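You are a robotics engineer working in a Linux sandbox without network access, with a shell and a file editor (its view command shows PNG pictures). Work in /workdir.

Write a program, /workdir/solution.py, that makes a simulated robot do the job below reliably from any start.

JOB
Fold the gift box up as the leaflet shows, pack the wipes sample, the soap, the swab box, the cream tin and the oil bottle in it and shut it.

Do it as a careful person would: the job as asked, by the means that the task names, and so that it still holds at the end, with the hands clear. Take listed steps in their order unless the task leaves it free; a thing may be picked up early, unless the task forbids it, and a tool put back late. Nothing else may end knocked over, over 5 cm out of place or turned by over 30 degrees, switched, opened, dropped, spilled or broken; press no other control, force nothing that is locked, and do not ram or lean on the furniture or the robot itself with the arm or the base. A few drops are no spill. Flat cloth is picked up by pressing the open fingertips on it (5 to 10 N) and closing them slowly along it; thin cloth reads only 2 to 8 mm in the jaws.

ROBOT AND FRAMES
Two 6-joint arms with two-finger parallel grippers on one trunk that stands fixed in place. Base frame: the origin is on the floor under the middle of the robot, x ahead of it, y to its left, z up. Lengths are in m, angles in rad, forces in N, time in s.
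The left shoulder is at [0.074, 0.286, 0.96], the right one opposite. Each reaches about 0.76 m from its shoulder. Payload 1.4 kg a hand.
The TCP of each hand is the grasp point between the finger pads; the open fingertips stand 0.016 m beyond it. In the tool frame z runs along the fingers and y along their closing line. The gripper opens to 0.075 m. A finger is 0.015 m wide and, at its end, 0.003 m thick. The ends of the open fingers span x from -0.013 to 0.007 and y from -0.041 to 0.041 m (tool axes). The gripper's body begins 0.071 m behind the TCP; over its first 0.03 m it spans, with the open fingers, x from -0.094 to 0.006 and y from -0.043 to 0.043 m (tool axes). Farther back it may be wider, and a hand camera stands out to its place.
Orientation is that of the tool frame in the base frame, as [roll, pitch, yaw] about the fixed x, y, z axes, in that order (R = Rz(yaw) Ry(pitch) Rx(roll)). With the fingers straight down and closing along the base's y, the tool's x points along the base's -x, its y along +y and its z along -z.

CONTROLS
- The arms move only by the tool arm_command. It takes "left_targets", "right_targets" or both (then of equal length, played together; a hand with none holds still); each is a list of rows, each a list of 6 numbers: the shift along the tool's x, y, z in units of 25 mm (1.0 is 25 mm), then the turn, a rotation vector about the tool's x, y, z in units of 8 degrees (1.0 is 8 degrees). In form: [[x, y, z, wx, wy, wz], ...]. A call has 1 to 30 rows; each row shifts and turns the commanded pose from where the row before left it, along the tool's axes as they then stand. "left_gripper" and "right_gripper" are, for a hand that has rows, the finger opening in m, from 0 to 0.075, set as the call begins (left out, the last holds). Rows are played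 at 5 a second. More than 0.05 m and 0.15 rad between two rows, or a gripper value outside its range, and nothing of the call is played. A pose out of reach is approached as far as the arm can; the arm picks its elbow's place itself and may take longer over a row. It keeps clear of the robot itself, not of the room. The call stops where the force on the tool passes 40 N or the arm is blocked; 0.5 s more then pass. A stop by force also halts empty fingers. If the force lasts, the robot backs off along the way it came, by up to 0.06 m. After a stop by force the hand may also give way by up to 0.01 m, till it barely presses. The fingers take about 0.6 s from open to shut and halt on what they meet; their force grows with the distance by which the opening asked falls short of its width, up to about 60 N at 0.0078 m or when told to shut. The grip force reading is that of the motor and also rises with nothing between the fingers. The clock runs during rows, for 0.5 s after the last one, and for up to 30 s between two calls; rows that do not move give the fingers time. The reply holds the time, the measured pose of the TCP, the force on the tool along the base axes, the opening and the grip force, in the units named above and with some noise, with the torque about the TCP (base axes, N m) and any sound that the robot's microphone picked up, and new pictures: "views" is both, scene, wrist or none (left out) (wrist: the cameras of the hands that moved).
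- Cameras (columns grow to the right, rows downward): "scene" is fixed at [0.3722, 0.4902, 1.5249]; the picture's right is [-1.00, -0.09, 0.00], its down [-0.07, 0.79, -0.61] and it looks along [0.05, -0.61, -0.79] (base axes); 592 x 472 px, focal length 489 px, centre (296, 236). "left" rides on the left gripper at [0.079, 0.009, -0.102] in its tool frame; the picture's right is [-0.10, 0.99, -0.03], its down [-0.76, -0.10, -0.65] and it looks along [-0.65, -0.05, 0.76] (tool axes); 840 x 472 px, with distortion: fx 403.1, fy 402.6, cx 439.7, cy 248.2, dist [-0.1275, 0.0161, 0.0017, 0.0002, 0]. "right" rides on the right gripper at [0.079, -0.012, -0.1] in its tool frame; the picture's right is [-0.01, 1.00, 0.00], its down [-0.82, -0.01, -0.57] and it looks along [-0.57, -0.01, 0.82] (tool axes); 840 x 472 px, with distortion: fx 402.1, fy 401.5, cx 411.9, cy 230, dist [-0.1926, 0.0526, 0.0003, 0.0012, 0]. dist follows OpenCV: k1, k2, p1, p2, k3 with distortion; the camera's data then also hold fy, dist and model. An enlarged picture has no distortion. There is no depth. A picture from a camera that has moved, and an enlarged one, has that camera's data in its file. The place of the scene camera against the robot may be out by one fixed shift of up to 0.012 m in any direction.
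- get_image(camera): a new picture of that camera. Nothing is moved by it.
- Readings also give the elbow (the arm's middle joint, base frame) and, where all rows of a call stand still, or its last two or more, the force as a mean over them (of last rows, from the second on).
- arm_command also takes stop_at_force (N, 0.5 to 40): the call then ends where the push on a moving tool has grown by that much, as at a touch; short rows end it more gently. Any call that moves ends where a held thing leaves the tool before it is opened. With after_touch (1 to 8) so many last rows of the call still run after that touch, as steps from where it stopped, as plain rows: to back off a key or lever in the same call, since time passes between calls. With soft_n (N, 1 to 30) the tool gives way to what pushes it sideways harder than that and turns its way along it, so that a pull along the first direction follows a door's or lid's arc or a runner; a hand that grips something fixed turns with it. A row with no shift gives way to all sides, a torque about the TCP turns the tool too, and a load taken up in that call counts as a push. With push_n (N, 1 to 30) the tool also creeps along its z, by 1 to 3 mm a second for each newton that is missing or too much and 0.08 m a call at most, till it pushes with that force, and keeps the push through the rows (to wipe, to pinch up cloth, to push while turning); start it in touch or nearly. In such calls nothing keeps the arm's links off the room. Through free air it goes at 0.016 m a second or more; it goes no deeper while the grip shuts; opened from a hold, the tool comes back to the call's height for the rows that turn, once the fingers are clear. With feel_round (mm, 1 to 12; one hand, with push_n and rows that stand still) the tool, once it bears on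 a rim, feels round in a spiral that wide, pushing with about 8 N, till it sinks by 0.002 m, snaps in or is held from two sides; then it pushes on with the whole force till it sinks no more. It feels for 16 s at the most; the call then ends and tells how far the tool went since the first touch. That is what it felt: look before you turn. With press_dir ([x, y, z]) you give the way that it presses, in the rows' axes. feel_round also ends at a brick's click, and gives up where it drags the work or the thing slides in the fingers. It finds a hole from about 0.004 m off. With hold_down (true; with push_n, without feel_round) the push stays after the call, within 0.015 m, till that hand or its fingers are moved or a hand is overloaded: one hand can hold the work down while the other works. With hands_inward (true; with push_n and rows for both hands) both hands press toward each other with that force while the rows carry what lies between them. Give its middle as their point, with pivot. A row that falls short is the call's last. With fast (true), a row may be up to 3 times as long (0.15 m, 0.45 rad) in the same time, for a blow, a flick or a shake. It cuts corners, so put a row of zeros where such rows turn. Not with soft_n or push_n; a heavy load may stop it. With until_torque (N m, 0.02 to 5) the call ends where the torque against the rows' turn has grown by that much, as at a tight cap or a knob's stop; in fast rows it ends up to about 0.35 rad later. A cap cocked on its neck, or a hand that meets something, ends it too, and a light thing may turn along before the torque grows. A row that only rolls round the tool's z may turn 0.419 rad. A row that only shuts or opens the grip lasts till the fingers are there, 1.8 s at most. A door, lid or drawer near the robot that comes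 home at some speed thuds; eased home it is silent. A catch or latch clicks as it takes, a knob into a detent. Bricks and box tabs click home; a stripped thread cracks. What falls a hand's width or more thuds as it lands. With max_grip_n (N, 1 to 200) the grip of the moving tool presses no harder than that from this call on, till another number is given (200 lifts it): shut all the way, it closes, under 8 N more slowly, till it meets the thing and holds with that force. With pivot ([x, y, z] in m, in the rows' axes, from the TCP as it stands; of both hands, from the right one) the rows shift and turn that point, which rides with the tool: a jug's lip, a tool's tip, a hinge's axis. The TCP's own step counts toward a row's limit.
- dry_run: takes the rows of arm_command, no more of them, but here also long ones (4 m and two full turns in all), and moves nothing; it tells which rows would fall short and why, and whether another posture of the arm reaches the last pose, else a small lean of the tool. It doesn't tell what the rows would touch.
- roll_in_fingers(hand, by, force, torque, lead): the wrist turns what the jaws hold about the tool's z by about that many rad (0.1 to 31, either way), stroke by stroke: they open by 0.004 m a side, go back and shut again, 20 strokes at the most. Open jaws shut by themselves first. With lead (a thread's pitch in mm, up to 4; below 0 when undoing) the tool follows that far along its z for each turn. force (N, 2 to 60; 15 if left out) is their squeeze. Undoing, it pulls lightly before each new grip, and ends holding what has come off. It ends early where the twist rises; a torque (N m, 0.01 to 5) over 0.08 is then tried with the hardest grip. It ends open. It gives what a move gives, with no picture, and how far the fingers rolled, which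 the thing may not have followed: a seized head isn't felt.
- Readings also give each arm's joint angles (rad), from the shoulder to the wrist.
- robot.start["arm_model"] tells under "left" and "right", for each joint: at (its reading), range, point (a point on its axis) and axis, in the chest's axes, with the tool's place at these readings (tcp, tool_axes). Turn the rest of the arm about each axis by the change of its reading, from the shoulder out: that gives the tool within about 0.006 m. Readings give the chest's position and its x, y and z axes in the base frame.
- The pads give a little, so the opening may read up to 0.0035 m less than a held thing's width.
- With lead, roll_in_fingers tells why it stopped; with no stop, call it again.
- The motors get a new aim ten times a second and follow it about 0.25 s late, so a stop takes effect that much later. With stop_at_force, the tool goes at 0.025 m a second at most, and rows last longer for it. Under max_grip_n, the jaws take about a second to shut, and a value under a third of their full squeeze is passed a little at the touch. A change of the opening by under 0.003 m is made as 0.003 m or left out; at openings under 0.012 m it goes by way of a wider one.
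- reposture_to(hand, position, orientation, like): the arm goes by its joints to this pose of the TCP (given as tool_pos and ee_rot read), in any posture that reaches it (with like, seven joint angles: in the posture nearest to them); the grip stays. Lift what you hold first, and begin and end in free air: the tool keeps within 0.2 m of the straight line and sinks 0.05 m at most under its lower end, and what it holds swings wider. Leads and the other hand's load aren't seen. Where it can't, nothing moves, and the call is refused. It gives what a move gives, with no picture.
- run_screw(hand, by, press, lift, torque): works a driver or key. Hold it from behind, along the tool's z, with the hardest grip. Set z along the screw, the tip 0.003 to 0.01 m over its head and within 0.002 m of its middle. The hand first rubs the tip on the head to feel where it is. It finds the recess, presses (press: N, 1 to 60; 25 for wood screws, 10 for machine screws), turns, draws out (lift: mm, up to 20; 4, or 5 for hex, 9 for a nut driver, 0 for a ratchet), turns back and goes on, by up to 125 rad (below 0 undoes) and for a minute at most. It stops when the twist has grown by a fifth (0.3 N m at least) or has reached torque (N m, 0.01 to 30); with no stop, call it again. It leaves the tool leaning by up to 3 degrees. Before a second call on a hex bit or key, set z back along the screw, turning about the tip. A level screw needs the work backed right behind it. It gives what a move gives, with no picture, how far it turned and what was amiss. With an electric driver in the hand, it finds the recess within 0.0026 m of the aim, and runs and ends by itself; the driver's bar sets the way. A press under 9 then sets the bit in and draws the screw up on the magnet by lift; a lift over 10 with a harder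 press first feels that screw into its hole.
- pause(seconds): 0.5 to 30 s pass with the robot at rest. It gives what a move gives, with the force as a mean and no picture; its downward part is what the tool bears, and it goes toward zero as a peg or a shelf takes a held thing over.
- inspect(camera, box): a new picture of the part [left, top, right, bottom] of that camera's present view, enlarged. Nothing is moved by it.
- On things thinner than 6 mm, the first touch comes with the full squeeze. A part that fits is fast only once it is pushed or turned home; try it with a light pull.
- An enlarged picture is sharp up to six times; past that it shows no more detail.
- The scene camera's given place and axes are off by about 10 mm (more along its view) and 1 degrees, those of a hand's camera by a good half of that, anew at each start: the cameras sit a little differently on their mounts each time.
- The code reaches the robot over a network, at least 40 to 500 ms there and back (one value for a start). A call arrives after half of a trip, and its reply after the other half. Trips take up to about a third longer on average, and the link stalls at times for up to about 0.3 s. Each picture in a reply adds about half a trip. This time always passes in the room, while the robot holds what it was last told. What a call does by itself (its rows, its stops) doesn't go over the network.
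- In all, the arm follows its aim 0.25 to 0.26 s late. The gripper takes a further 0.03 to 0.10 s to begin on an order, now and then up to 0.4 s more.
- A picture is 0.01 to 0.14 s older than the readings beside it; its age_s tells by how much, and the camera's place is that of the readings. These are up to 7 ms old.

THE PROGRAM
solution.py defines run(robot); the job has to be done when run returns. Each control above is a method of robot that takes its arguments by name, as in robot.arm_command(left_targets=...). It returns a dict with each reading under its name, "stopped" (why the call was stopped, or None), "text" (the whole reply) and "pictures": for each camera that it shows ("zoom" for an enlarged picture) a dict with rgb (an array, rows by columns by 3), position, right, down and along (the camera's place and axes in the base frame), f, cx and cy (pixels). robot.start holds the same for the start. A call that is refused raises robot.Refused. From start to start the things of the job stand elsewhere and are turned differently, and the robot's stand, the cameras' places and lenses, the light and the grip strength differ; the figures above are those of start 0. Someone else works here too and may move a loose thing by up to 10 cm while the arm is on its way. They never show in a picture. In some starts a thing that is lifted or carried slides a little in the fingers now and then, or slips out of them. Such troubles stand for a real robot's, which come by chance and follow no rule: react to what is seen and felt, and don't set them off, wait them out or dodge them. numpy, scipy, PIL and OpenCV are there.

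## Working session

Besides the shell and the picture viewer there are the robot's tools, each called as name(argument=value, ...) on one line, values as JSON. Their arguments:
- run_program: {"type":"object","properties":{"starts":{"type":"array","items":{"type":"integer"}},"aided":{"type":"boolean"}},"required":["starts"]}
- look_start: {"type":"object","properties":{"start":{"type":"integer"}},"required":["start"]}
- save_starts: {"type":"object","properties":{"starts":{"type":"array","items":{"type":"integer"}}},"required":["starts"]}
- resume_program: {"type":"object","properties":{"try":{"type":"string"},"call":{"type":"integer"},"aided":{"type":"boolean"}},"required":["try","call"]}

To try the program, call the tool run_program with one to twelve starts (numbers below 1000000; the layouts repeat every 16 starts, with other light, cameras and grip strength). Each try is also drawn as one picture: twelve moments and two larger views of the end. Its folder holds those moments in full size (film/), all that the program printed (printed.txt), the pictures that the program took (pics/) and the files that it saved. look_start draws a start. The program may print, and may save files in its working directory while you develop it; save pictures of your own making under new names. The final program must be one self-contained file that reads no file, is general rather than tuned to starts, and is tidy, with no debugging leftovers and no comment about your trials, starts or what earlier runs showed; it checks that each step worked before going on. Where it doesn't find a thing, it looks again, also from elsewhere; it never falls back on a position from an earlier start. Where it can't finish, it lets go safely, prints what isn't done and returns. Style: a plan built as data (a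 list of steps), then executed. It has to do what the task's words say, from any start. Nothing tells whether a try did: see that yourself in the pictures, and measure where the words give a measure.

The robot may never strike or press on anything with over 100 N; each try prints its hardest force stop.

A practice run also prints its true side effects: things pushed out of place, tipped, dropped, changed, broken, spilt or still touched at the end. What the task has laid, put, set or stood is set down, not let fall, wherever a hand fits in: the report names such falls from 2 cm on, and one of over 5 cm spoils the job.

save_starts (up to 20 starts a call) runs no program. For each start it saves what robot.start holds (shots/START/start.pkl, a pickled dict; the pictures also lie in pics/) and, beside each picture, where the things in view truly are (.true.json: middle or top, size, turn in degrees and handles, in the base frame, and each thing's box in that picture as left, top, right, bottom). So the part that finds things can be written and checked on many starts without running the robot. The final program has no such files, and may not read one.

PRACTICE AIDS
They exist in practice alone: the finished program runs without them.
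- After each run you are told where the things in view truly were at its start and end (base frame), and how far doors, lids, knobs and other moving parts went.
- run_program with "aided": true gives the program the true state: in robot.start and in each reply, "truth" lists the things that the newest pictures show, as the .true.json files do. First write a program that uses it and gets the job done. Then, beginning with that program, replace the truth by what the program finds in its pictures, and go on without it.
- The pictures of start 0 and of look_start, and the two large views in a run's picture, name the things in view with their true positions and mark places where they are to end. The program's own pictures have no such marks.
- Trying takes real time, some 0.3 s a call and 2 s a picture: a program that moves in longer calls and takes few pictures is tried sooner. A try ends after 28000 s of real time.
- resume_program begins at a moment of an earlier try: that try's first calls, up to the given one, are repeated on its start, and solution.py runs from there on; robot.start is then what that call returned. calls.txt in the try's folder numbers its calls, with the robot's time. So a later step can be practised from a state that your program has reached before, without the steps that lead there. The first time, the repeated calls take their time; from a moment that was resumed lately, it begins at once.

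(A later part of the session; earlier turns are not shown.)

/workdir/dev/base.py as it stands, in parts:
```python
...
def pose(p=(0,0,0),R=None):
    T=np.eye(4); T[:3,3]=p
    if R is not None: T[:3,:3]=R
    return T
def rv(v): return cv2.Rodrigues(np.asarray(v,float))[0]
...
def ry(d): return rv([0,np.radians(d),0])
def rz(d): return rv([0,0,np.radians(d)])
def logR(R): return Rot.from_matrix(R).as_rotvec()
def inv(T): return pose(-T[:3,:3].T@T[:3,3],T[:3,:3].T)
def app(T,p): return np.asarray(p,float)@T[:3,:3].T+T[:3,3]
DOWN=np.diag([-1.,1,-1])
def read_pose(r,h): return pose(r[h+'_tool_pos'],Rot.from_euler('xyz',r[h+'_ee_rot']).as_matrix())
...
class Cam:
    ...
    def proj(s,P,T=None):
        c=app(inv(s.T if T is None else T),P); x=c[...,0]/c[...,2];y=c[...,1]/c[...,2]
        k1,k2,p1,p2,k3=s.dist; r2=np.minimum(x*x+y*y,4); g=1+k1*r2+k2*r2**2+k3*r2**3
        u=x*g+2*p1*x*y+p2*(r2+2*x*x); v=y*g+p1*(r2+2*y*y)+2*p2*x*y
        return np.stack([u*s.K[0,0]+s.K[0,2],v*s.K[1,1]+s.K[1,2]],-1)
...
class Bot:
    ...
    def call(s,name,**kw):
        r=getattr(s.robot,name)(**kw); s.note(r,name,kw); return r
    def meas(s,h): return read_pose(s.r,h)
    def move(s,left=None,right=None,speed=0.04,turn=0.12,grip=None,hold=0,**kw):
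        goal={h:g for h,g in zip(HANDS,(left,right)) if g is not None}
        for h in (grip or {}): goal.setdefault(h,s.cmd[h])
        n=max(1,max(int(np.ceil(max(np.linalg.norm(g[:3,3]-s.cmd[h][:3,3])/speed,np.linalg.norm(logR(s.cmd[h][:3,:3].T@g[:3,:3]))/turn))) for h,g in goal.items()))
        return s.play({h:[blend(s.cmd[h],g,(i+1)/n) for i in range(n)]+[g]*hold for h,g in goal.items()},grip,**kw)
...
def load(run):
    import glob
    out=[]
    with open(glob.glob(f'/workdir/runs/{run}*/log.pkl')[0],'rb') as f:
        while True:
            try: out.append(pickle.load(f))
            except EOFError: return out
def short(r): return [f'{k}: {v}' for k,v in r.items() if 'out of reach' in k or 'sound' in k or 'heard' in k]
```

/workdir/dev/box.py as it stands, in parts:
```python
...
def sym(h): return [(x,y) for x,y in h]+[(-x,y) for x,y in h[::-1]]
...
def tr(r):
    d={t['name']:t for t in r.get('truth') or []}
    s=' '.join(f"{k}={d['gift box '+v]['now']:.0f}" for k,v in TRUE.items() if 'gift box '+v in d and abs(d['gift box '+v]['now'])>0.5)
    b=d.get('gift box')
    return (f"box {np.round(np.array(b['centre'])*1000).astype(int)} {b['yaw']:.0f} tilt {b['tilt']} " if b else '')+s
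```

run_program(starts=[0], aided=true)

```text
start 0: the program ran to its end; ended at 68 s after 30 calls; force stops 0; side effects: gift is still touched; picture: runs/004_start0/film.png
truly, at the start (base frame, m): gift box middle [0.414, 0.071, 0.737], turned -87.0 degrees; wipes sample middle [0.337, -0.27, 0.747], turned 70.0 degrees; gift box inside top [0.416, 0.071, 0.739], turned -87.0 degrees; soap middle [0.511, -0.357, 0.746], turned 128.0 degrees; swab box middle [0.572, -0.136, 0.745], turned 70.0 degrees; cream tin middle [0.36, -0.189, 0.745], turned 3.0 degrees; oil bottle middle [0.437, -0.3, 0.745], turned 75.0 degrees; gift box inner wall middle [0.276, 0.064, 0.737], turned to 0.0 degrees (shut 90.0, open 0.0); gift box wall top middle [0.301, 0.065, 0.737], turned to 0.0 degrees (shut 90.0, open 0.0); gift box front wall middle [0.327, 0.067, 0.737], turned to -0.1 degrees (shut 90.0, open 0.0); gift box right front ear middle [0.332, -0.077, 0.737], turned to -0.0 degrees (shut 90.0, open 0.0); gift box left front ear middle [0.318, 0.21, 0.737], turned to -0.0 degrees (shut 90.0, open 0.0); gift box right side middle [0.421, -0.073, 0.737], turned to -0.0 degrees (shut 90.0, open 0.0); gift box left side middle [0.407, 0.215, 0.737], turned to -0.0 degrees (shut 90.0, open 0.0); gift box back wall middle [0.501, 0.075, 0.737], turned to -0.0 degrees (shut 90.0, open 0.0); gift box right back ear middle [0.507, -0.069, 0.737], turned to 0.0 degrees (shut 90.0, open 0.0)
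truly, at the end (base frame, m): gift box middle [0.414, 0.071, 0.737], turned -87.0 degrees; wipes sample middle [0.337, -0.27, 0.747], turned 70.0 degrees; gift box inside top [0.416, 0.071, 0.739], turned -87.0 degrees; soap middle [0.511, -0.357, 0.746], turned 128.0 degrees; swab box middle [0.572, -0.136, 0.745], turned 70.0 degrees; cream tin middle [0.36, -0.189, 0.745], turned 3.0 degrees; oil bottle middle [0.437, -0.3, 0.745], turned 75.0 degrees; gift box left side middle [0.407, 0.215, 0.737], turned to 0.0 degrees (shut 90.0, open 0.0); gift box right side middle [0.421, -0.073, 0.737], turned to 0.0 degrees (shut 90.0, open 0.0); gift box left back ear middle [0.493, 0.219, 0.737], turned to 0.0 degrees (shut 90.0, open 0.0); gift box back wall middle [0.501, 0.075, 0.737], turned to -0.0 degrees (shut 90.0, open 0.0); gift box left front ear middle [0.318, 0.21, 0.737], turned to 0.0 degrees (shut 90.0, open 0.0); gift box front wall middle [0.327, 0.067, 0.737], turned to 0.0 degrees (shut 90.0, open 0.0); gift box right back ear middle [0.507, -0.069, 0.737], turned to 0.0 degrees (shut 90.0, open 0.0); gift box right front ear middle [0.332, -0.077, 0.737], turned to -0.0 degrees (shut 90.0, open 0.0); gift box wall top middle [0.301, 0.066, 0.737], turned to 0.0 degrees (shut 90.0, open 0.0)
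truly, parts that move: gift box inner wall turns from 90 (shut) to 0 (open) degrees: 0 at the start, 0 to 0 on the way, 0 at the end; gift box wall top turns from 90 (shut) to 0 (open) degrees: 0 at the start, 0 to 0 on the way, 0 at the end; gift box front wall turns from 90 (shut) to 0 (open) degrees: -0.1 at the start, -0.1 to 0.1 on the way, 0 at the end; gift box right front ear turns from 90 (shut) to 0 (open) degrees: -0 at the start, -0 to -0 on the way, -0 at the end; gift box left front ear turns from 90 (shut) to 0 (open) degrees: -0 at the start, -0 to -0 on the way, 0 at the end; gift box right side turns from 90 (shut) to 0 (open) degrees: -0 at the start, -0 to -0 on the way, 0 at the end; gift box left side turns from 90 (shut) to 0 (open) degrees: -0 at the start, -0 to -0 on the way, 0 at the end; gift box back wall turns from 90 (shut) to 0 (open) degrees: -0 at the start, -0 to -0 on the way, -0 at the end
```

```bash
cd /workdir/runs; cat $(ls -d * | tail -1)/out.txt
```

```text
 [60. -0. 20.] [60.3 -0.4 22.7] [ 1.6 -2.4 -0.3] box [414  71 737] -87 tilt 0 
 [ 60.  -0. -25.] [58.7  1.4  4.7] [ 2.5 -2.1 10.1] box [414  71 737] -87 tilt 0 
 [-185.   -0.   20.] [-184.3    0.6   22.1] [-0.1 -0.   0.6] box [414  71 737] -87 tilt 0 
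 [-185.   -0.    8.] [-184.8    1.3   10.4] [-0.1  0.   0.2] box [414  71 737] -87 tilt 0 
 [-185.   -0.    3.] [-184.7    1.5    5.4] [-0.2 -0.2  0.5] box [414  71 737] -87 tilt 0 
 [-185.   -0.   -3.] [-185.     1.3    1.9] [-0.9 -0.   3.9] box [414  71 737] -87 tilt 0 
 [-175.   -0.   -3.] [-183.1    1.3    2.2] [-2.9 -0.3  4.2] box [414  71 737] -87 tilt 0 
 [-168.   -0.   -3.] [-172.6    4.2    2. ] [-1.7  0.3  2.4] box [414  71 737] -87 tilt 0 
 [-162.    0.   -3.] [-167.2    3.8    1.8] [-2.5 -0.2  4.4] box [414  71 737] -87 tilt 0 
 [-156.   -0.   -3.] [-166.8    3.6    1.9] [-2.6 -0.   3.6] box [414  71 737] -87 tilt 0 
 [-156.   -0.    3.] [-164.     3.1    1.9] [-1.3  0.5  1.3] box [414  71 737] -87 tilt 0 
 [-156.   -0.    8.] [-163.7    2.     3.6] [-1.5  1.3  1.7] box [414  71 737] -87 tilt 0 
 [-155.    0.   14.] [-158.     0.8   10.1] [-0.1  0.4 -0.6] box [414  71 737] -87 tilt 0 
 [-152.   -0.   20.] [-156.1   -0.6   14.7] [-0.3  0.1 -0.6] box [414  71 737] -87 tilt 0 
 [-145.   -0.   22.] [-148.5   -2.2   16.8] [-0.   0.  -0.3] box [414  71 737] -87 tilt 0 
 [-165.   -0.   15.] [-165.2    2.5   15.4] [ 0.3 -0.7  0.2] box [414  71 737] -87 tilt 0 
 [-140.   -0.   22.] [-142.3   -2.7   17.6] [-0.3 -0.1 -0.4] box [414  71 737] -87 tilt 0 
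 [-130.    0.   25.] [-132.4   -3.5   20.5] [-0.3  0.1 -0.4] box [414  71 737] -87 tilt 0 
 [-160.    0.   25.] [-160.    -0.4   21.6] [ 0.2 -0.3  0. ] box [414  71 737] -87 tilt 0 
 [-122.   -0.   27.] [-123.7   -2.8   24.1] [-0.5 -0.2 -0.6] box [414  71 737] -87 tilt 0 
 [-150.   -0.   27.] [-150.5   -0.7   23.7] [ 0.1  0.1 -0.1] box [414  71 737] -87 tilt 0 
 [-114.   -0.   27.] [-115.2   -2.6   25.1] [-0.1  0.  -0.3] box [414  71 737] -87 tilt 0 
 [-150.   -0.   27.] [-150.2    0.2   23.9] [ 0.3  0.1 -0.2] box [414  71 737] -87 tilt 0 
 [-106.   -0.   27.] [-106.5   -2.4   26.5] [-0.1 -0.5 -0.1] box [414  71 737] -87 tilt 0 
 [-150.   -0.   27.] [-149.4    0.3   23.9] [ 0.1  0.3 -0.3] box [414  71 737] -87 tilt 0 
 [-98.  -0.  27.] [-98.6  -1.8  27.4] [-0.3 -0.7  0.3] box [414  71 737] -87 tilt 0 
 [-150.   -0.   27.] [-149.4    0.6   24.3] [ 0.2 -0.1 -0.1] box [414  71 737] -87 tilt 0 
 [-150.   -0.   27.] [-149.4    0.6   24.3] [ 0.1  0.1 -0.1] box [414  71 737] -87 tilt 0 
```

```bash
cd /workdir/dev && cat > fit.py <<'E'
from box import *
from scipy.optimize import least_squares
HALF=[(49.5,-157.6),(51.4,-160.4),(82.8,-160.4),(84.4,-157.6),(115.9,-157.6),(118.5,-118.3),(154.7,-118.3),(164.7,-98.3),(164.7,-60.7),(166.6,-60.7),(166.6,60.7),(164.8,60.7),(164.8,92.4),(155.2,112.3),(118,112.3),(117.8,114.9),(124.9,116.5),(132.1,121.4),(142.7,133.7),(154.1,156),(154.1,205.8),(117.8,220.2),(117.8,227.2),(112.4,227.2),(100.7,263.2)]
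OUT=np.array(sym(HALF))/1000
def samples(poly,step=0.005,margin=0.002):
    P=[];N=[]
    for a,b in zip(poly,np.roll(poly,-1,0)):
        L=np.linalg.norm(b-a); d=(b-a)/L
        if L<2.5*margin: continue
        for t in np.linspace(margin,L-margin,max(2,int(L/step))): P.append(a+d*t);N.append([d[1],-d[0]])
    return np.array(P),np.array(N)
def pinkness(rgb):
    l=np.log(cv2.GaussianBlur(rgb.astype(np.float32),(0,0),0.8)+25)
    return l[...,0]+l[...,2]-2*l[...,1]
def sample(im,uv):
    uv=uv.astype(np.float32); return cv2.remap(im,uv[...,0],uv[...,1],cv2.INTER_LINEAR,borderMode=cv2.BORDER_CONSTANT,borderValue=np.nan)
def fit_flat(c,B,T=None,draw=None):
    """camera pose given box pose B (z = top face)"""
    P,N=samples(OUT); P=app(B,np.c_[P,np.zeros(len(P))]); N=np.c_[N,np.zeros(len(N))]@B[:3,:3].T
    m=pinkness(c.rgb); g=cv2.GaussianBlur(c.rgb.astype(np.float32).mean(2),(0,0),1); T=c.T.copy() if T is None else T.copy()
    for rng in (40,30,20,12,8,5,4):
        uv=c.proj(P,T); tang=c.proj(P+np.cross([0,0,1],N)*1e-3,T)-uv; n=np.c_[tang[:,1],-tang[:,0]]; n/=np.linalg.norm(n,axis=1)[:,None]
        n*=np.sign(((c.proj(P+N*1e-3,T)-uv)*n).sum(1))[:,None]
        s=np.arange(-rng-3,rng+3.1,0.5); L=uv[:,None]+n[:,None]*s[None,:,None]
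        v=sample(m,L); d=(v[:,:-12]+v[:,2:-10]+v[:,4:-8]-v[:,8:-4]-v[:,10:-2]-v[:,12:])/3; d=np.nan_to_num(d)
        k=d.argmax(1); hit=uv+n*s[6:-6][k][:,None]
        cz=app(inv(T),P)
        ok=(d.max(1)>0.15)&(cz[:,2]>0.02)&(np.hypot(cz[:,0],cz[:,1])<1.6*cz[:,2])&(sample(g,(hit+n*12)[None])[0]>0.5*sample(g,(hit-n*4)[None])[0])
        def res(x):
            U=T@pose(x[:3],rv(x[3:])); return np.r_[((c.proj(P[ok],U)-hit[ok])*n[ok]).sum(1),x[:3]*20,x[3:]*2]
        o=least_squares(res,np.zeros(6),loss='cauchy',f_scale=rng/6); T=T@pose(o.x[:3],rv(o.x[3:]))
    if draw:
        im=c.rgb[:,:,::-1].copy()
        for p in c.proj(P): cv2.circle(im,tuple(np.round(p).astype(int)),1,(255,0,0),-1)
        for p in c.proj(P[ok],T): cv2.circle(im,tuple(np.round(p).astype(int)),1,(0,255,0),-1)
        draw.append(im)
    return T,ok.sum(),np.median(np.abs(o.fun[:-6]))
E
python3 - <<'E'
from fit import *
B=pose([0.414,0.071,0.7388],rz(-87.2))
ims=[None]
for run,n in (('003',24),('004',99)):
  for i,e in enumerate(load(run)[:n]):
    for h in ('left','right','scene'):
        if h in e['r'].get('pictures',{}) and 'left_tool_pos' in e['r']:
            c=Cam(e['r']['pictures'][h]); T,k,res=fit_flat(c,B,draw=ims)
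            E=T@inv(c.T); p=np.array(e['r'][h+'_tool_pos']) if h!='scene' else B[:3,3]
            R=read_pose(e['r'],h)[:3,:3] if h!='scene' else np.eye(3)
            if h!='scene':
                for s in (-1,1):
                    for x in (-.006,.006): cv2.circle(ims[-1],tuple(np.round(c.proj(app(read_pose(e['r'],h),[x,s*e['r'][h+'_opening']/2,0.016]))).astype(int)),2,(0,0,255),-1)
            print(run,i,h,k,round(res,2),'cam',np.round((T[:3,3]-c.T[:3,3])*1000,1),'tcp',np.round((app(E,p)-p)*1000,1),'rot',np.round(np.degrees(logR(E[:3,:3])),1),'| tool axes',np.round(R.T@(app(E,p)-p)*1000,1),np.round(R.T@np.degrees(logR(E[:3,:3])),1))
w=[i for i in ims[1:] if i.shape[1]==840]
cv2.imwrite('/tmp/a.png',np.vstack([np.hstack([w[2],w[6]]),np.hstack(w[-4:-2])]))
E
```

```text
003 0 left 196 0.01 cam [-1.2 -9.  -2.5] tcp [  3.1 -10.5   1.1] rot [-0.5 -2.5 -0.5] | tool axes [ -3.1 -10.5  -1. ] [ 0.5 -2.5  0.5]
003 0 right 88 0.04 cam [10.1  3.5  5.5] tcp [5.5 5.  2.1] rot [-1.2  2.3  2.6] | tool axes [-5.5  5.  -2.2] [ 1.2  2.3 -2.7]
003 0 scene 237 0.01 cam [  2.9  -1.7 -13.1] tcp [ 2.5 -8.  -9.8] rot [-0.5  0.4  0.6] | tool axes [ 2.5 -8.  -9.8] [-0.5  0.4  0.6]
003 9 left 149 0.01 cam [-0.5 -8.1 -1.7] tcp [ 3.8 -8.9  1.9] rot [-0.2 -2.5 -0.4] | tool axes [-3.8 -9.  -1.8] [ 0.2 -2.5  0.4]
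003 11 left 146 0.03 cam [-1.5 -8.5 -3.4] tcp [ 3.5 -9.6 -0.1] rot [-0.1 -2.7 -0.7] | tool axes [-3.5 -9.6 -0.3] [ 0.1 -2.7  0.7]
003 13 left 149 0.03 cam [-1.3 -8.7 -3.4] tcp [ 3.2 -9.6 -0.4] rot [-0.1 -2.4 -0.6] | tool axes [-3.6 -9.4  0. ] [-0.1 -2.4  0.6]
003 15 left 186 0.05 cam [-4.4 -7.7 -0.3] tcp [-0.7 -8.6  3.5] rot [-0.5 -2.6 -0.2] | tool axes [-6.5 -5.7 -3.5] [-1.6 -2.1  0.1]
003 17 left 147 0.08 cam [-2.2 -8.1 -0. ] tcp [ 1.  -9.5  4.4] rot [-0.7 -2.4 -0.2] | tool axes [-2.5 -9.4 -4. ] [ 0.6 -2.4  0.1]
003 19 left 156 0.02 cam [-2.6 -9.3  0.8] tcp [-0.  -9.8  5.8] rot [-0.7 -2.4  0.1] | tool axes [-5.5 -9.1 -4.3] [-0.2 -2.5 -0.1]
003 21 left 123 0.1 cam [-0.8 -4.6  0.2] tcp [ 5.  -5.6  1.2] rot [-0.4 -2.9 -0.6] | tool axes [ 3.5 -6.5 -1.9] [ 2.9 -0.7  0.5]
004 0 left 196 0.01 cam [-1.2 -9.  -2.5] tcp [  3.1 -10.5   1.1] rot [-0.5 -2.5 -0.5] | tool axes [ -3.1 -10.5  -1. ] [ 0.5 -2.5  0.5]
004 0 right 88 0.04 cam [10.1  3.5  5.5] tcp [5.5 5.  2.1] rot [-1.2  2.3  2.6] | tool axes [-5.5  5.  -2.2] [ 1.2  2.3 -2.7]
004 0 scene 237 0.01 cam [  2.9  -1.7 -13.1] tcp [ 2.5 -8.  -9.8] rot [-0.5  0.4  0.6] | tool axes [ 2.5 -8.  -9.8] [-0.5  0.4  0.6]
004 4 left 124 0.06 cam [-2.8 -4.3  0.4] tcp [ 0.1 -2.9  2.4] rot [ 1.6 -2.4 -0.6] | tool axes [ 0.  -3.7 -0.6] [-1.5 -1.8  1.8]
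004 4 scene 115 0.19 cam [ -1.2 -12.9   1.7] tcp [-0.4 -5.  -2.4] rot [0.5 0.3 0.7] | tool axes [-0.4 -5.  -2.4] [0.5 0.3 0.7]
004 29 left 81 0.02 cam [-4.3 -5.4  1.4] tcp [-1.3 -4.   3.5] rot [ 1.6 -2.5 -0.6] | tool axes [ 1.4 -5.2 -1.2] [-1.4 -1.9  1.8]
004 29 scene 142 0.03 cam [  8.3  -1.  -12.5] tcp [ 2.7 -8.1 -8.9] rot [-0.5  0.7  0.5] | tool axes [ 2.7 -8.1 -8.9] [-0.5  0.7  0.5]
```

View /tmp/a.png

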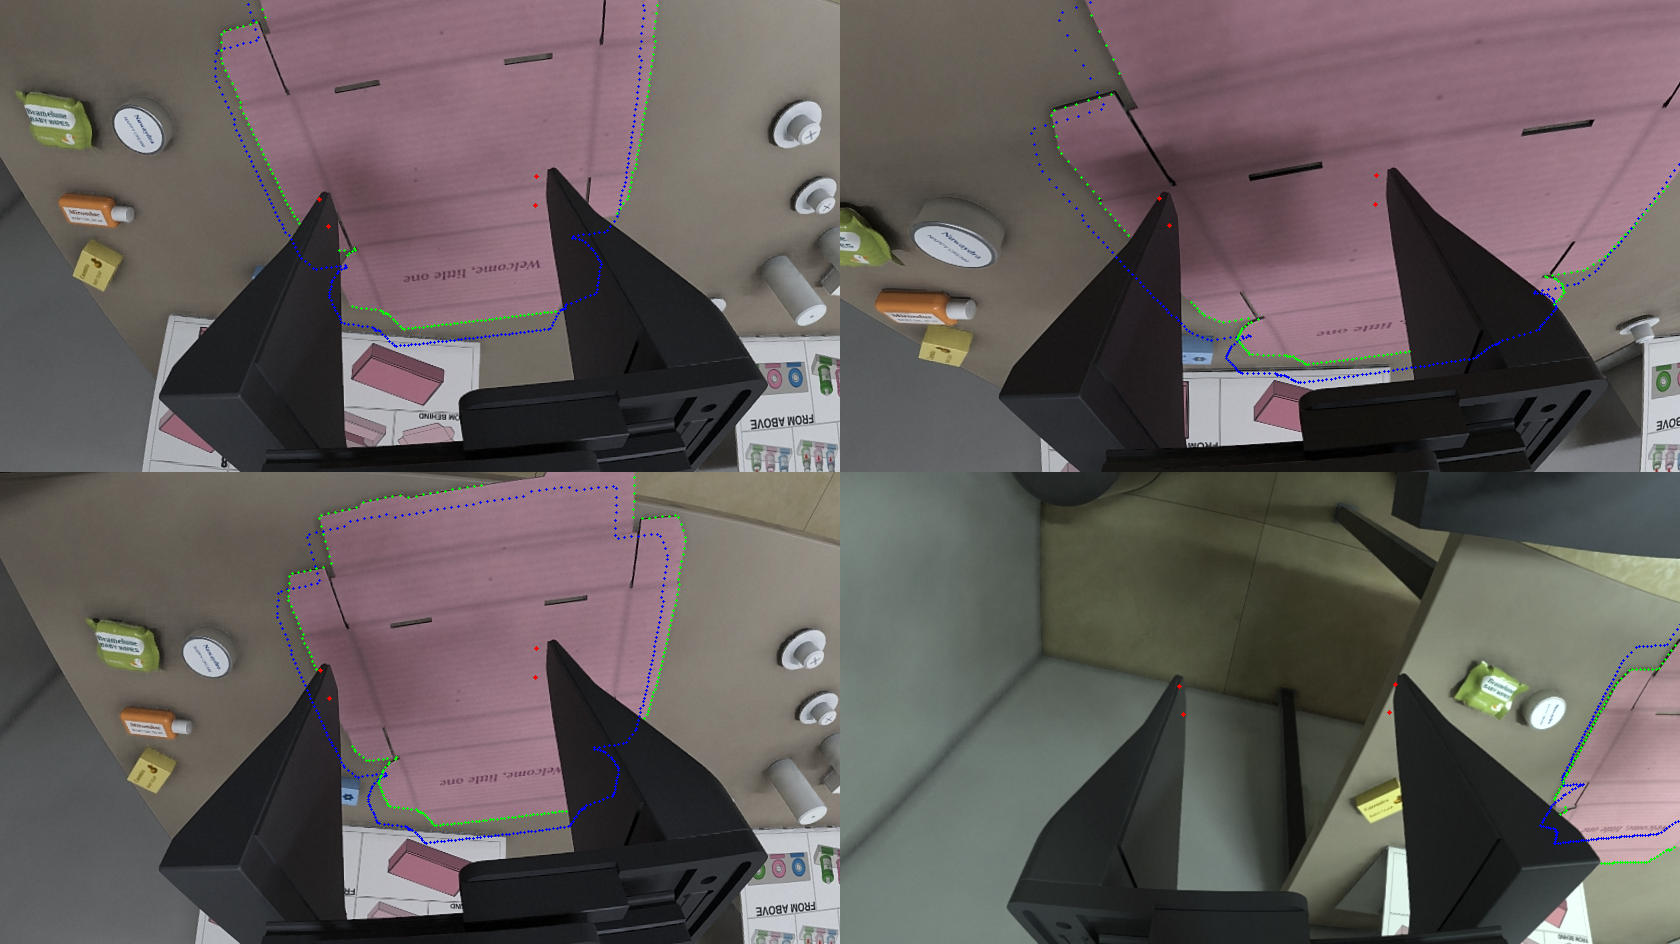

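```bash
cd /workdir && cat > solution.py <<'E'
import sys; sys.path.insert(0,'/workdir/dev')
from box import *
def run(robot):
    b=Bot(robot)
    out=open('out.txt','w')
    def P(*a): print(*a,file=out,flush=True)
    B=pose([0.414,0.071,0.736],rz(-87.2))
    D=rz(90)@DOWN
    def tip(p,R,off=(0,0,0.016)): return B@pose(np.array(p)/1000,R)@pose(-np.array(off))
    def show(h,off,tag=''):
        r=b.r; P(tag,np.round(app(inv(B)@b.cmd[h],off)*1000),np.round(app(inv(B)@b.meas(h),off)*1000,1),np.round(B[:3,:3].T@r.get(h+'_mean force',r[h+'_ft_force']),1),tr(r),*short(r))
    c=Cam(robot.start['pictures']['scene'])
    def zoom(p):
        u=c.proj(app(B,np.array(p)/1000)); b.call('inspect',camera='scene',box=[int(u[0]-45),int(u[1]-36),int(u[0]+45),int(u[1]+36)])
    off=(0,0.0375,0.016); R=ry(-20)@D
    b.move(left=tip([-185,0,80],R,off),right=tip([60,0,150],ry(10)@D),grip={'right':0.05})
    b.move(right=tip([60,0,20],D),hold=1)
    b.move(right=tip([60,0,-35],D),speed=0.01,hold=2); show('right',(0,0,.016))
    b.move(left=tip([-185,0,20],R,off),hold=2,views='wrist')
    ang=lambda: b.truth['gift box left side']['now']
    for pre in (20,30,45):
        for p in ([-180,0,20],[-178,0,-4],[-167+pre,0,-4],[-167+pre,0,4],[-167+pre,0,10],[-167+pre,0,16],[-167+pre,0,22]):
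            b.move(left=tip(p,R,off),speed=0.008,hold=2); show('left',off)
        if ang()>10: break
    for p in ([-140,0,25],[-170,0,20],[-130,0,25],[-160,0,25],[-122,0,27],[-150,0,27],[-114,0,27],[-150,0,27],[-106,0,27],[-150,0,27],[-98,0,27],[-150,0,27]):
        b.move(left=tip(p,R,off),speed=0.008,hold=3); show('left',off)
    b.move(left=b.cmd['left'],views='both')
    b.call('pause',seconds=10); show('left',off)
E
```

```text
(no output)
```

run_program(starts=[0], aided=true)

```text
start 0: the program ran to its end; ended at 78 s after 39 calls; force stops 0; side effects: gift is still touched; picture: runs/005_start0/film.png
truly, at the start (base frame, m): gift box middle [0.414, 0.071, 0.737], turned -87.0 degrees; wipes sample middle [0.337, -0.27, 0.747], turned 70.0 degrees; gift box inside top [0.416, 0.071, 0.739], turned -87.0 degrees; soap middle [0.511, -0.357, 0.746], turned 128.0 degrees; swab box middle [0.572, -0.136, 0.745], turned 70.0 degrees; cream tin middle [0.36, -0.189, 0.745], turned 3.0 degrees; oil bottle middle [0.437, -0.3, 0.745], turned 75.0 degrees; gift box inner wall middle [0.276, 0.064, 0.737], turned to 0.0 degrees (shut 90.0, open 0.0); gift box wall top middle [0.301, 0.065, 0.737], turned to 0.0 degrees (shut 90.0, open 0.0); gift box front wall middle [0.327, 0.067, 0.737], turned to -0.1 degrees (shut 90.0, open 0.0); gift box right front ear middle [0.332, -0.077, 0.737], turned to -0.0 degrees (shut 90.0, open 0.0); gift box left front ear middle [0.318, 0.21, 0.737], turned to -0.0 degrees (shut 90.0, open 0.0); gift box right side middle [0.421, -0.073, 0.737], turned to -0.0 degrees (shut 90.0, open 0.0); gift box left side middle [0.407, 0.215, 0.737], turned to -0.0 degrees (shut 90.0, open 0.0); gift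 box back wall middle [0.501, 0.075, 0.737], turned to -0.0 degrees (shut 90.0, open 0.0); gift box right back ear middle [0.507, -0.069, 0.737], turned to 0.0 degrees (shut 90.0, open 0.0)
truly, at the end (base frame, m): gift box middle [0.414, 0.07, 0.737], turned -87.0 degrees; wipes sample middle [0.337, -0.27, 0.747], turned 70.0 degrees; gift box inside top [0.416, 0.07, 0.739], turned -87.0 degrees; soap middle [0.511, -0.357, 0.746], turned 128.0 degrees; swab box middle [0.572, -0.136, 0.745], turned 70.0 degrees; cream tin middle [0.36, -0.189, 0.745], turned 3.0 degrees; oil bottle middle [0.437, -0.3, 0.745], turned 75.0 degrees; gift box left side middle [0.407, 0.214, 0.737], turned to 0.0 degrees (shut 90.0, open 0.0); gift box right side middle [0.421, -0.074, 0.737], turned to 0.0 degrees (shut 90.0, open 0.0); gift box left back ear middle [0.493, 0.218, 0.737], turned to 0.0 degrees (shut 90.0, open 0.0); gift box back wall middle [0.501, 0.075, 0.737], turned to 0.0 degrees (shut 90.0, open 0.0); gift box left front ear middle [0.318, 0.21, 0.737], turned to 0.0 degrees (shut 90.0, open 0.0); gift box front wall middle [0.327, 0.066, 0.737], turned to 0.0 degrees (shut 90.0, open 0.0); gift box right back ear middle [0.507, -0.069, 0.737], turned to 0.0 degrees (shut 90.0, open 0.0); gift box right front ear middle [0.332, -0.078, 0.737], turned to 0.0 degrees (shut 90.0, open 0.0); gift box wall top middle [0.302, 0.065, 0.737], turned to 0.0 degrees (shut 90.0, open 0.0)
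truly, parts that move: gift box inner wall turns from 90 (shut) to 0 (open) degrees: 0 at the start, 0 to 0 on the way, 0 at the end; gift box wall top turns from 90 (shut) to 0 (open) degrees: 0 at the start, 0 to 0 on the way, 0 at the end; gift box front wall turns from 90 (shut) to 0 (open) degrees: -0.1 at the start, -0.1 to 0 on the way, 0 at the end; gift box right front ear turns from 90 (shut) to 0 (open) degrees: -0 at the start, -0 to -0 on the way, 0 at the end; gift box left front ear turns from 90 (shut) to 0 (open) degrees: -0 at the start, -0 to -0 on the way, 0 at the end; gift box right side turns from 90 (shut) to 0 (open) degrees: -0 at the start, -0 to -0 on the way, 0 at the end; gift box left side turns from 90 (shut) to 0 (open) degrees: -0 at the start, -0 to 7.7 on the way, 0 at the end; gift box back wall turns from 90 (shut) to 0 (open) degrees: -0 at the start, -0 to -0 on the way, 0 at the end
```

```bash
cd /workdir/runs; cat $(ls -d * | tail -1)/out.txt
```

```text
 [ 60.  -0. -35.] [58.1  1.4  4.1] [ 2.9 -2.6 12.5] box [414  71 737] -87 tilt 0 
 [-180.   -0.   20.] [-181.9    1.3   21.8] [-0.2 -0.2  0.2] box [414  71 737] -87 tilt 0 
 [-178.    0.   -4.] [-179.9    2.4    0.8] [-1.4  0.6  6.8] box [414  71 737] -87 tilt 0 
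 [-147.   -0.   -4.] [-164.1    1.4    0.6] [-3.3 -0.1  3.9] box [414  71 737] -87 tilt 0 
 [-147.   -0.    4.] [-164.     1.4    0.7] [-3.1  1.  -0.2] box [414  71 737] -87 tilt 0 
 [-147.   -0.   10.] [-164.3    1.3    3. ] [-2.7  1.3 -0.9] box [414  71 737] -87 tilt 0 sideL=3
 [-147.   -0.   16.] [-151.6   -1.4   11.8] [-0.1  0.1 -0.7] box [414  71 737] -87 tilt 0 sideL=1
 [-147.   -0.   22.] [-150.8   -1.2   17.7] [-0.3 -0.4 -0.6] box [414  71 737] -87 tilt 0 sideL=1
 [-180.   -0.   20.] [-180.2    1.    17.9] [ 0.4  0.6 -0.4] box [414  71 737] -87 tilt 0 sideL=1
 [-178.    0.   -4.] [-179.3    1.7    0.9] [-1.5  0.5  6.3] box [414  71 737] -87 tilt 0 sideL=1
 [-137.   -0.   -4.] [-163.9    1.6    0.1] [-5.7 -1.4  3.4] box [414  71 737] -87 tilt 0 sideL=1
 [-137.   -0.    4.] [-163.9    1.7    0.6] [-4.7  0.3 -0.6] box [414  71 737] -87 tilt 0 sideL=1
 [-137.   -0.   10.] [-163.9    2.     2.2] [-4.2  0.7 -1.7] box [414  71 737] -87 tilt 0 sideL=3
 [-137.   -0.   16.] [-163.5    1.5    6.8] [-4.7  1.1 -2.1] box [414  71 737] -87 tilt 0 sideL=8
 [-137.   -0.   22.] [-141.8   -0.6   18. ] [ 0.1  0.2 -0.6] box [414  71 737] -87 tilt 0 
 [-180.   -0.   20.] [-180.     2.2   18.1] [-0.1  0.2  0. ] box [414  71 737] -87 tilt 0 
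 [-178.    0.   -4.] [-179.     1.7    0.6] [-1.1  0.1  5.2] box [414  71 737] -87 tilt 0 
 [-122.   -0.   -4.] [-162.9    1.1   -0.1] [-8.6 -0.7  5.1] box [414  71 737] -87 tilt 0 
 [-122.   -0.    4.] [-162.8    1.2    0.3] [-7.9  0.3 -0.6] box [414  71 737] -87 tilt 0 
 [-122.   -0.   10.] [-163.1    1.2    1.6] [-7.2  0.8 -1. ] box [414  71 737] -87 tilt 0 sideL=2
 [-122.   -0.   16.] [-162.9    1.4    5.6] [-6.7  1.2 -1.7] box [414  71 737] -87 tilt 0 sideL=7
 [-122.   -0.   22.] [-128.4   -8.5   14. ] [-1.2  0.2 -0.6] box [414  70 737] -87 tilt 0 
 [-140.    0.   25.] [-140.2   -0.3   22.3] [ 0.1  1.  -0.6] box [414  70 737] -87 tilt 0 
 [-170.    0.   20.] [-169.7    0.3   18.6] [ 0.2  0.8 -0.4] box [414  70 737] -87 tilt 0 
 [-130.   -0.   25.] [-131.6   -1.6   24.2] [-0.4 -0.4 -0.2] box [414  70 737] -87 tilt 0 
 [-160.   -0.   25.] [-159.3    0.7   22.9] [ 0.1  0.5 -0.3] box [414  70 737] -87 tilt 0 
 [-122.   -0.   27.] [-123.1   -2.3   27.7] [-0.2 -0.4  0.1] box [414  70 737] -87 tilt 0 
 [-150.   -0.   27.] [-149.5    0.9   25.5] [ 0.1  0.3 -0.3] box [414  70 737] -87 tilt 0 
 [-114.   -0.   27.] [-114.2   -1.5   28.8] [-0.2 -0.9  0.3] box [414  70 737] -87 tilt 0 
 [-150.   -0.   27.] [-149.5    0.5   24.9] [ 0.6  0.6 -0.2] box [414  70 737] -87 tilt 0 
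 [-106.   -0.   27.] [-106.5   -1.4   28.4] [-0.5 -0.6  0.4] box [414  70 737] -87 tilt 0 
 [-150.   -0.   27.] [-149.4    0.7   24.4] [ 0.1  0.2 -0.5] box [414  70 737] -87 tilt 0 
 [-98.  -0.  27.] [-98.4  -0.4  29.6] [-0.4 -1.2  0.1] box [414  70 737] -87 tilt 0 
 [-150.   -0.   27.] [-149.3    0.8   25.4] [-0.   0.8 -0.4] box [414  70 737] -87 tilt 0 
 [-150.   -0.   27.] [-149.3    0.8   25.4] [ 0.1  0.3 -0.2] box [414  70 737] -87 tilt 0 
```

```bash
cd /workdir && cat > solution.py <<'E'
import sys; sys.path.insert(0,'/workdir/dev')
from box import *
def run(robot):
    b=Bot(robot)
    out=open('out.txt','w')
    def P(*a): print(*a,file=out,flush=True)
    B=pose([0.414,0.071,0.736],rz(-87.2))
    D=rz(90)@DOWN
    def tip(p,R,off=(0,0,0.016)): return B@pose(np.array(p)/1000,R)@pose(-np.array(off))
    def show(h,off,tag=''):
        r=b.r; P(tag,np.round(app(inv(B)@b.cmd[h],off)*1000),np.round(app(inv(B)@b.meas(h),off)*1000,1),np.round(B[:3,:3].T@r.get(h+'_mean force',r[h+'_ft_force']),1),tr(r),*short(r))
    off=(0,0.0375,0.016); R=ry(-15)@D
    b.move(left=tip([-185,0,80],R,off),right=tip([60,0,150],ry(10)@D),grip={'right':0.05})
    b.move(right=tip([60,0,20],D),hold=1)
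    b.move(right=tip([60,0,-35],D),speed=0.01,hold=2); show('right',(0,0,.016))
    b.move(left=tip([-185,0,20],R,off),hold=2,views='wrist')
    ang=lambda: b.truth['gift box left side']['now']
    for p in ([-180,0,20],[-178,0,-4],[-137,0,-4],[-137,0,13]):
        b.move(left=tip(p,R,off),speed=0.02); show('left',off)
    for i in range(8): b.call('pause',seconds=1); show('left',off)
    for pre in (30,45):
        for p in ([-180,0,20],[-178,0,-4],[-167+pre,0,-4],[-167+pre,0,32]):
            b.move(left=tip(p,R,off),speed=0.02); show('left',off)
        if ang()>10: break
    for p in ([-140,0,25],[-175,0,20],[-160,0,12],[-130,0,22],[-160,0,20],[-122,0,25],[-150,0,25],[-114,0,27],[-150,0,27],[-106,0,27],[-150,0,27],[-98,0,27],[-150,0,27],[-88,0,25],[-150,0,27]):
        b.move(left=tip(p,R,off),speed=0.008,hold=3); show('left',off)
    b.move(left=b.cmd['left'],views='both')
    b.call('pause',seconds=10); show('left',off)
E
```

```text
(no output)
```

run_program(starts=[0], aided=true)

```text
start 0: the program ran to its end; ended at 79 s after 41 calls; force stops 0; side effects: gift is still touched; picture: runs/006_start0/film.png
truly, at the start (base frame, m): gift box middle [0.414, 0.071, 0.737], turned -87.0 degrees; wipes sample middle [0.337, -0.27, 0.747], turned 70.0 degrees; gift box inside top [0.416, 0.071, 0.739], turned -87.0 degrees; soap middle [0.511, -0.357, 0.746], turned 128.0 degrees; swab box middle [0.572, -0.136, 0.745], turned 70.0 degrees; cream tin middle [0.36, -0.189, 0.745], turned 3.0 degrees; oil bottle middle [0.437, -0.3, 0.745], turned 75.0 degrees; gift box inner wall middle [0.276, 0.064, 0.737], turned to 0.0 degrees (shut 90.0, open 0.0); gift box wall top middle [0.301, 0.065, 0.737], turned to 0.0 degrees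 (shut 90.0, open 0.0); gift box front wall middle [0.327, 0.067, 0.737], turned to -0.1 degrees (shut 90.0, open 0.0); gift box right front ear middle [0.332, -0.077, 0.737], turned to -0.0 degrees (shut 90.0, open 0.0); gift box left front ear middle [0.318, 0.21, 0.737], turned to -0.0 degrees (shut 90.0, open 0.0); gift box right side middle [0.421, -0.073, 0.737], turned to -0.0 degrees (shut 90.0, open 0.0); gift box left side middle [0.407, 0.215, 0.737], turned to -0.0 degrees (shut 90.0, open 0.0); gift box back wall middle [0.501, 0.075, 0.737], turned to -0.0 degrees (shut 90.0, open 0.0); gift box right back ear middle [0.507, -0.069, 0.737], turned to 0.0 degrees (shut 90.0, open 0.0)
truly, at the end (base frame, m): gift box middle [0.414, 0.069, 0.737], turned -87.0 degrees; wipes sample middle [0.337, -0.27, 0.747], turned 70.0 degrees; gift box inside top [0.416, 0.07, 0.739], turned -87.0 degrees; soap middle [0.511, -0.357, 0.746], turned 128.0 degrees; swab box middle [0.572, -0.136, 0.745], turned 70.0 degrees; cream tin middle [0.36, -0.189, 0.745], turned 3.0 degrees; gift box left side middle [0.407, 0.213, 0.737], turned to 0.0 degrees (shut 90.0, open 0.0); gift box right side middle [0.422, -0.075, 0.737], turned to 0.0 degrees (shut 90.0, open 0.0); gift box left back ear middle [0.493, 0.218, 0.737], turned to 0.0 degrees (shut 90.0, open 0.0); gift box back wall middle [0.501, 0.074, 0.737], turned to 0.0 degrees (shut 90.0, open 0.0); gift box left front ear middle [0.317, 0.209, 0.737], turned to 0.0 degrees (shut 90.0, open 0.0); gift box front wall middle [0.327, 0.065, 0.737], turned to 0.0 degrees (shut 90.0, open 0.0); gift box right back ear middle [0.508, -0.07, 0.737], turned to 0.0 degrees (shut 90.0, open 0.0); gift box right front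 ear middle [0.332, -0.079, 0.737], turned to 0.0 degrees (shut 90.0, open 0.0); gift box wall top middle [0.302, 0.064, 0.737], turned to 0.0 degrees (shut 90.0, open 0.0); gift box inner wall middle [0.276, 0.062, 0.737], turned to 0.0 degrees (shut 90.0, open 0.0)
truly, parts that move: gift box inner wall turns from 90 (shut) to 0 (open) degrees: 0 at the start, 0 to 0 on the way, 0 at the end; gift box wall top turns from 90 (shut) to 0 (open) degrees: 0 at the start, 0 to 0 on the way, 0 at the end; gift box front wall turns from 90 (shut) to 0 (open) degrees: -0.1 at the start, -0.1 to 0.1 on the way, 0 at the end; gift box right front ear turns from 90 (shut) to 0 (open) degrees: -0 at the start, -0 to -0 on the way, 0 at the end; gift box left front ear turns from 90 (shut) to 0 (open) degrees: -0 at the start, -0 to -0 on the way, 0 at the end; gift box right side turns from 90 (shut) to 0 (open) degrees: -0 at the start, -0 to -0 on the way, 0 at the end; gift box left side turns from 90 (shut) to 0 (open) degrees: -0 at the start, -0 to 5.2 on the way, 0 at the end; gift box back wall turns from 90 (shut) to 0 (open) degrees: -0 at the start, -0 to -0 on the way, 0 at the end
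```

```bash
cd /workdir/runs; cat $(ls -d * | tail -1)/out.txt | sed 's/box.*tilt 0//'
```

```text
 [ 60.  -0. -35.] [58.5  1.8  4. ] [ 2.4 -2.  10.1]  
 [-180.   -0.   20.] [-181.8   -0.1   21.2] [-0.2 -0.8 -0.2]  
 [-178.    0.   -4.] [-179.4    2.2    0.1] [-0.5  1.2  8.1]  
 [-137.   -0.   -4.] [-163.7    0.7   -0.6] [-6.1 -0.8  3.1]  
 [-137.   -0.   13.] [-164.     0.6    4.6] [-3.9  1.6 -0.7]  sideL=5
 [-137.   -0.   13.] [-164.     0.6    4.3] [-4.   0.7 -1. ]  sideL=5
 [-137.   -0.   13.] [-164.     0.6    4.3] [-3.9  0.3 -1. ]  sideL=5
 [-137.   -0.   13.] [-164.     0.6    4.3] [-4.1  0.6 -1.1]  sideL=5
 [-137.   -0.   13.] [-164.     0.6    4.3] [-3.9  0.4 -1.2]  sideL=5
 [-137.   -0.   13.] [-164.     0.6    4.3] [-4.3  0.4 -1.2]  sideL=5
 [-137.   -0.   13.] [-164.     0.6    4.3] [-4.2  0.4 -1.1]  sideL=5
 [-137.   -0.   13.] [-164.     0.6    4.3] [-4.3  0.3 -1.2]  sideL=5
 [-137.   -0.   13.] [-164.     0.7    4.3] [-4.1  0.4 -1.1]  sideL=5
 [-180.   -0.   20.] [-180.2    0.6   17.9] [ 0.2  0.3 -0.7]  
 [-178.    0.   -4.] [-180.6    1.6   -0.1] [-0.8 -1.1  2.8]  
 [-137.   -0.   -4.] [-164.1    0.4    0.1] [-5.8 -0.3  2.4]  
 [-137.   -0.   32.] [-141.2    0.5   29.6] [ 0.9  1.4 -0.6]  
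 [-180.   -0.   20.] [-179.9    0.3   21. ] [ 0.   0.3 -0.9]  
 [-178.    0.   -4.] [-178.1    1.1   -0.2] [-1.6  1.5  6.7]  
 [-122.   -0.   -4.] [-163.1   -0.3   -0.7] [-8.6 -1.2  2.2]  
 [-122.   -0.   32.] [-128.4    0.8   28.6] [-0.1  0.8 -0.3]  
 [-140.    0.   25.] [-140.5    0.5   25.4] [ 0.3  0.5 -0. ]  
 [-175.   -0.   20.] [-175.    -0.3   18.8] [ 0.1  0.5 -0.1]  
 [-160.    0.   12.] [-162.1    0.7   13.4] [-0.  -0.4  0.3]  
 [-130.    0.   22.] [-131.1   -0.2   20.6] [ 0.1 -0.5 -0.5]  
 [-160.    0.   20.] [-160.3   -0.9   17.2] [ 0.4  1.2 -0.5]  
 [-122.   -0.   25.] [-123.7   -0.2   25.2] [-0.4 -0.5  0.2]  
 [-150.   -0.   25.] [-149.3    0.2   23.2] [ 0.   0.7 -0.4]  
 [-114.    0.   27.] [-114.3    1.1   29.4] [-0.4 -1.   0.3]  
 [-150.   -0.   27.] [-150.2    0.1   24.3] [ 0.2  1.2 -0.2]  
 [-106.    0.   27.] [-107.1   -0.3   29.5] [-0.6 -0.9  0.1]  
 [-150.   -0.   27.] [-149.9   -0.1   25.1] [ 0.4  0.7 -0.6]  
 [-98.  -0.  27.] [-98.2  -0.5  28.5] [-0.4 -0.5  0.2]  
 [-150.   -0.   27.] [-150.    0.   25.] [ 0.1  0.5 -0.3]  
 [-88.   0.  25.] [-88.5  -1.2  27.6] [-0.4 -0.9  0.4]  
 [-150.   -0.   27.] [-149.5    0.7   25.5] [ 0.   1.  -0.5]  
 [-150.   -0.   27.] [-149.5    0.7   25.5] [ 0.3  0.4 -0.2]  
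```

```bash
cd /workdir && cat > solution.py <<'E'
import sys; sys.path.insert(0,'/workdir/dev')
from box import *
def run(robot):
    b=Bot(robot)
    out=open('out.txt','w')
    def P(*a): print(*a,file=out,flush=True)
    B=pose([0.414,0.071,0.736],rz(-87.2))
    D=rz(90)@DOWN
    def tip(p,R,off=(0,0,0.016)): return B@pose(np.array(p)/1000,R)@pose(-np.array(off))
    off=(0,0.0375,0.016); R=ry(-15)@D
    b.move(left=tip([-185,0,80],R,off),right=tip([70,0,150],ry(10)@D),grip={'right':0.05})
    b.move(right=tip([70,0,20],D),hold=1)
    b.move(right=tip([70,0,-45],D),speed=0.01,hold=2)
    b.move(left=tip([-185,0,20],R,off),hold=2,views='wrist')
    ang=lambda: b.truth['gift box left side']['now']
    for name,R,off,g,zoom in (('pad15',ry(-15)@D,(0,0.0375,0.016),0.075,1),('pad6',ry(-6)@D,(0,0.0375,0.016),0.075,0),('pad35',ry(-35)@D,(0,0.0375,0.016),0.075,0),('out0',D,(0,-0.003,0.016),0,0),('out8',ry(-8)@D,(0,-0.003,0.016),0,0),('edge',rz(85)@D,(0.006,0,0.016),0,0)):
        b.move(left=tip([-190,0,25],R,off),grip={'left':g},hold=2)
        for p in ([-180,0,-4],[-125,0,-4],[-125,0,7]): b.move(left=tip(p,R,off),speed=0.015)
        s=f'{name} x={app(inv(B)@b.meas("left"),off)[0]*1000:.1f}'
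        for z in range(10,34,3):
            r=b.move(left=tip([-125,0,z],R,off),hold=2)
            m=app(inv(B)@b.meas('left'),off)*1000; F=B[:3,:3].T@r['left_mean force']
            s+=f' | z{m[2]:.1f} a{ang():.1f} H{-F[0]:.1f} V{-F[2]:.1f}'
            if zoom: b.call('inspect',camera='left',box=[490,135,630,215])
            if m[0]>-155: break
        P(s)
        if ang()>15: break
E
```

```text
(no output)
```

run_program(starts=[0], aided=true)

```text
start 0: the program ran to its end; ended at 73 s after 60 calls; force stops 0; side effects: gift is still touched; picture: runs/007_start0/film.png
truly, at the start (base frame, m): gift box middle [0.414, 0.071, 0.737], turned -87.0 degrees; wipes sample middle [0.337, -0.27, 0.747], turned 70.0 degrees; gift box inside top [0.416, 0.071, 0.739], turned -87.0 degrees; soap middle [0.511, -0.357, 0.746], turned 128.0 degrees; swab box middle [0.572, -0.136, 0.745], turned 70.0 degrees; cream tin middle [0.36, -0.189, 0.745], turned 3.0 degrees; oil bottle middle [0.437, -0.3, 0.745], turned 75.0 degrees; gift box inner wall middle [0.276, 0.064, 0.737], turned to 0.0 degrees (shut 90.0, open 0.0); gift box wall top middle [0.301, 0.065, 0.737], turned to 0.0 degrees (shut 90.0, open 0.0); gift box front wall middle [0.327, 0.067, 0.737], turned to -0.1 degrees (shut 90.0, open 0.0); gift box right front ear middle [0.332, -0.077, 0.737], turned to -0.0 degrees (shut 90.0, open 0.0); gift box left front ear middle [0.318, 0.21, 0.737], turned to -0.0 degrees (shut 90.0, open 0.0); gift box right side middle [0.421, -0.073, 0.737], turned to -0.0 degrees (shut 90.0, open 0.0); gift box left side middle [0.407, 0.215, 0.737], turned to -0.0 degrees (shut 90.0, open 0.0); gift box back wall middle [0.501,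 0.075, 0.737], turned to -0.0 degrees (shut 90.0, open 0.0); gift box right back ear middle [0.507, -0.069, 0.737], turned to 0.0 degrees (shut 90.0, open 0.0)
truly, at the end (base frame, m): gift box middle [0.414, 0.069, 0.737], turned -87.0 degrees; wipes sample middle [0.337, -0.27, 0.747], turned 70.0 degrees; gift box inside top [0.416, 0.069, 0.739], turned -87.0 degrees; soap middle [0.511, -0.357, 0.746], turned 128.0 degrees; swab box middle [0.572, -0.136, 0.745], turned 70.0 degrees; cream tin middle [0.36, -0.189, 0.745], turned 3.0 degrees; gift box left side middle [0.407, 0.213, 0.738], turned to 1.5 degrees (shut 90.0, open 0.0); gift box right side middle [0.421, -0.075, 0.737], turned to 0.0 degrees (shut 90.0, open 0.0); gift box left front ear middle [0.318, 0.209, 0.738], turned to 0.0 degrees (shut 90.0, open 0.0); gift box left back ear middle [0.493, 0.217, 0.738], turned to 0.0 degrees (shut 90.0, open 0.0); gift box back wall middle [0.501, 0.073, 0.737], turned to 0.0 degrees (shut 90.0, open 0.0); gift box right back ear middle [0.507, -0.07, 0.737], turned to 0.0 degrees (shut 90.0, open 0.0); gift box front wall middle [0.328, 0.065, 0.737], turned to 0.0 degrees (shut 90.0, open 0.0); gift box right front ear middle [0.332, -0.079, 0.737], turned to 0.0 degrees (shut 90.0, open 0.0); gift box wall top middle [0.302, 0.064, 0.737], turned to 0.0 degrees (shut 90.0, open 0.0); gift box inner wall middle [0.276, 0.063, 0.737], turned to 0.0 degrees (shut 90.0, open 0.0)
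truly, parts that move: gift box inner wall turns from 90 (shut) to 0 (open) degrees: 0 at the start, 0 to 0 on the way, 0 at the end; gift box wall top turns from 90 (shut) to 0 (open) degrees: 0 at the start, 0 to 0 on the way, 0 at the end; gift box front wall turns from 90 (shut) to 0 (open) degrees: -0.1 at the start, -0.1 to 0 on the way, 0 at the end; gift box right front ear turns from 90 (shut) to 0 (open) degrees: -0 at the start, -0 to -0 on the way, 0 at the end; gift box left front ear turns from 90 (shut) to 0 (open) degrees: -0 at the start, -0 to -0 on the way, 0 at the end; gift box right side turns from 90 (shut) to 0 (open) degrees: -0 at the start, -0 to -0 on the way, 0 at the end; gift box left side turns from 90 (shut) to 0 (open) degrees: -0 at the start, -0 to 13.2 on the way, 1.5 at the end; gift box back wall turns from 90 (shut) to 0 (open) degrees: -0 at the start, -0 to -0 on the way, 0 at the end
```

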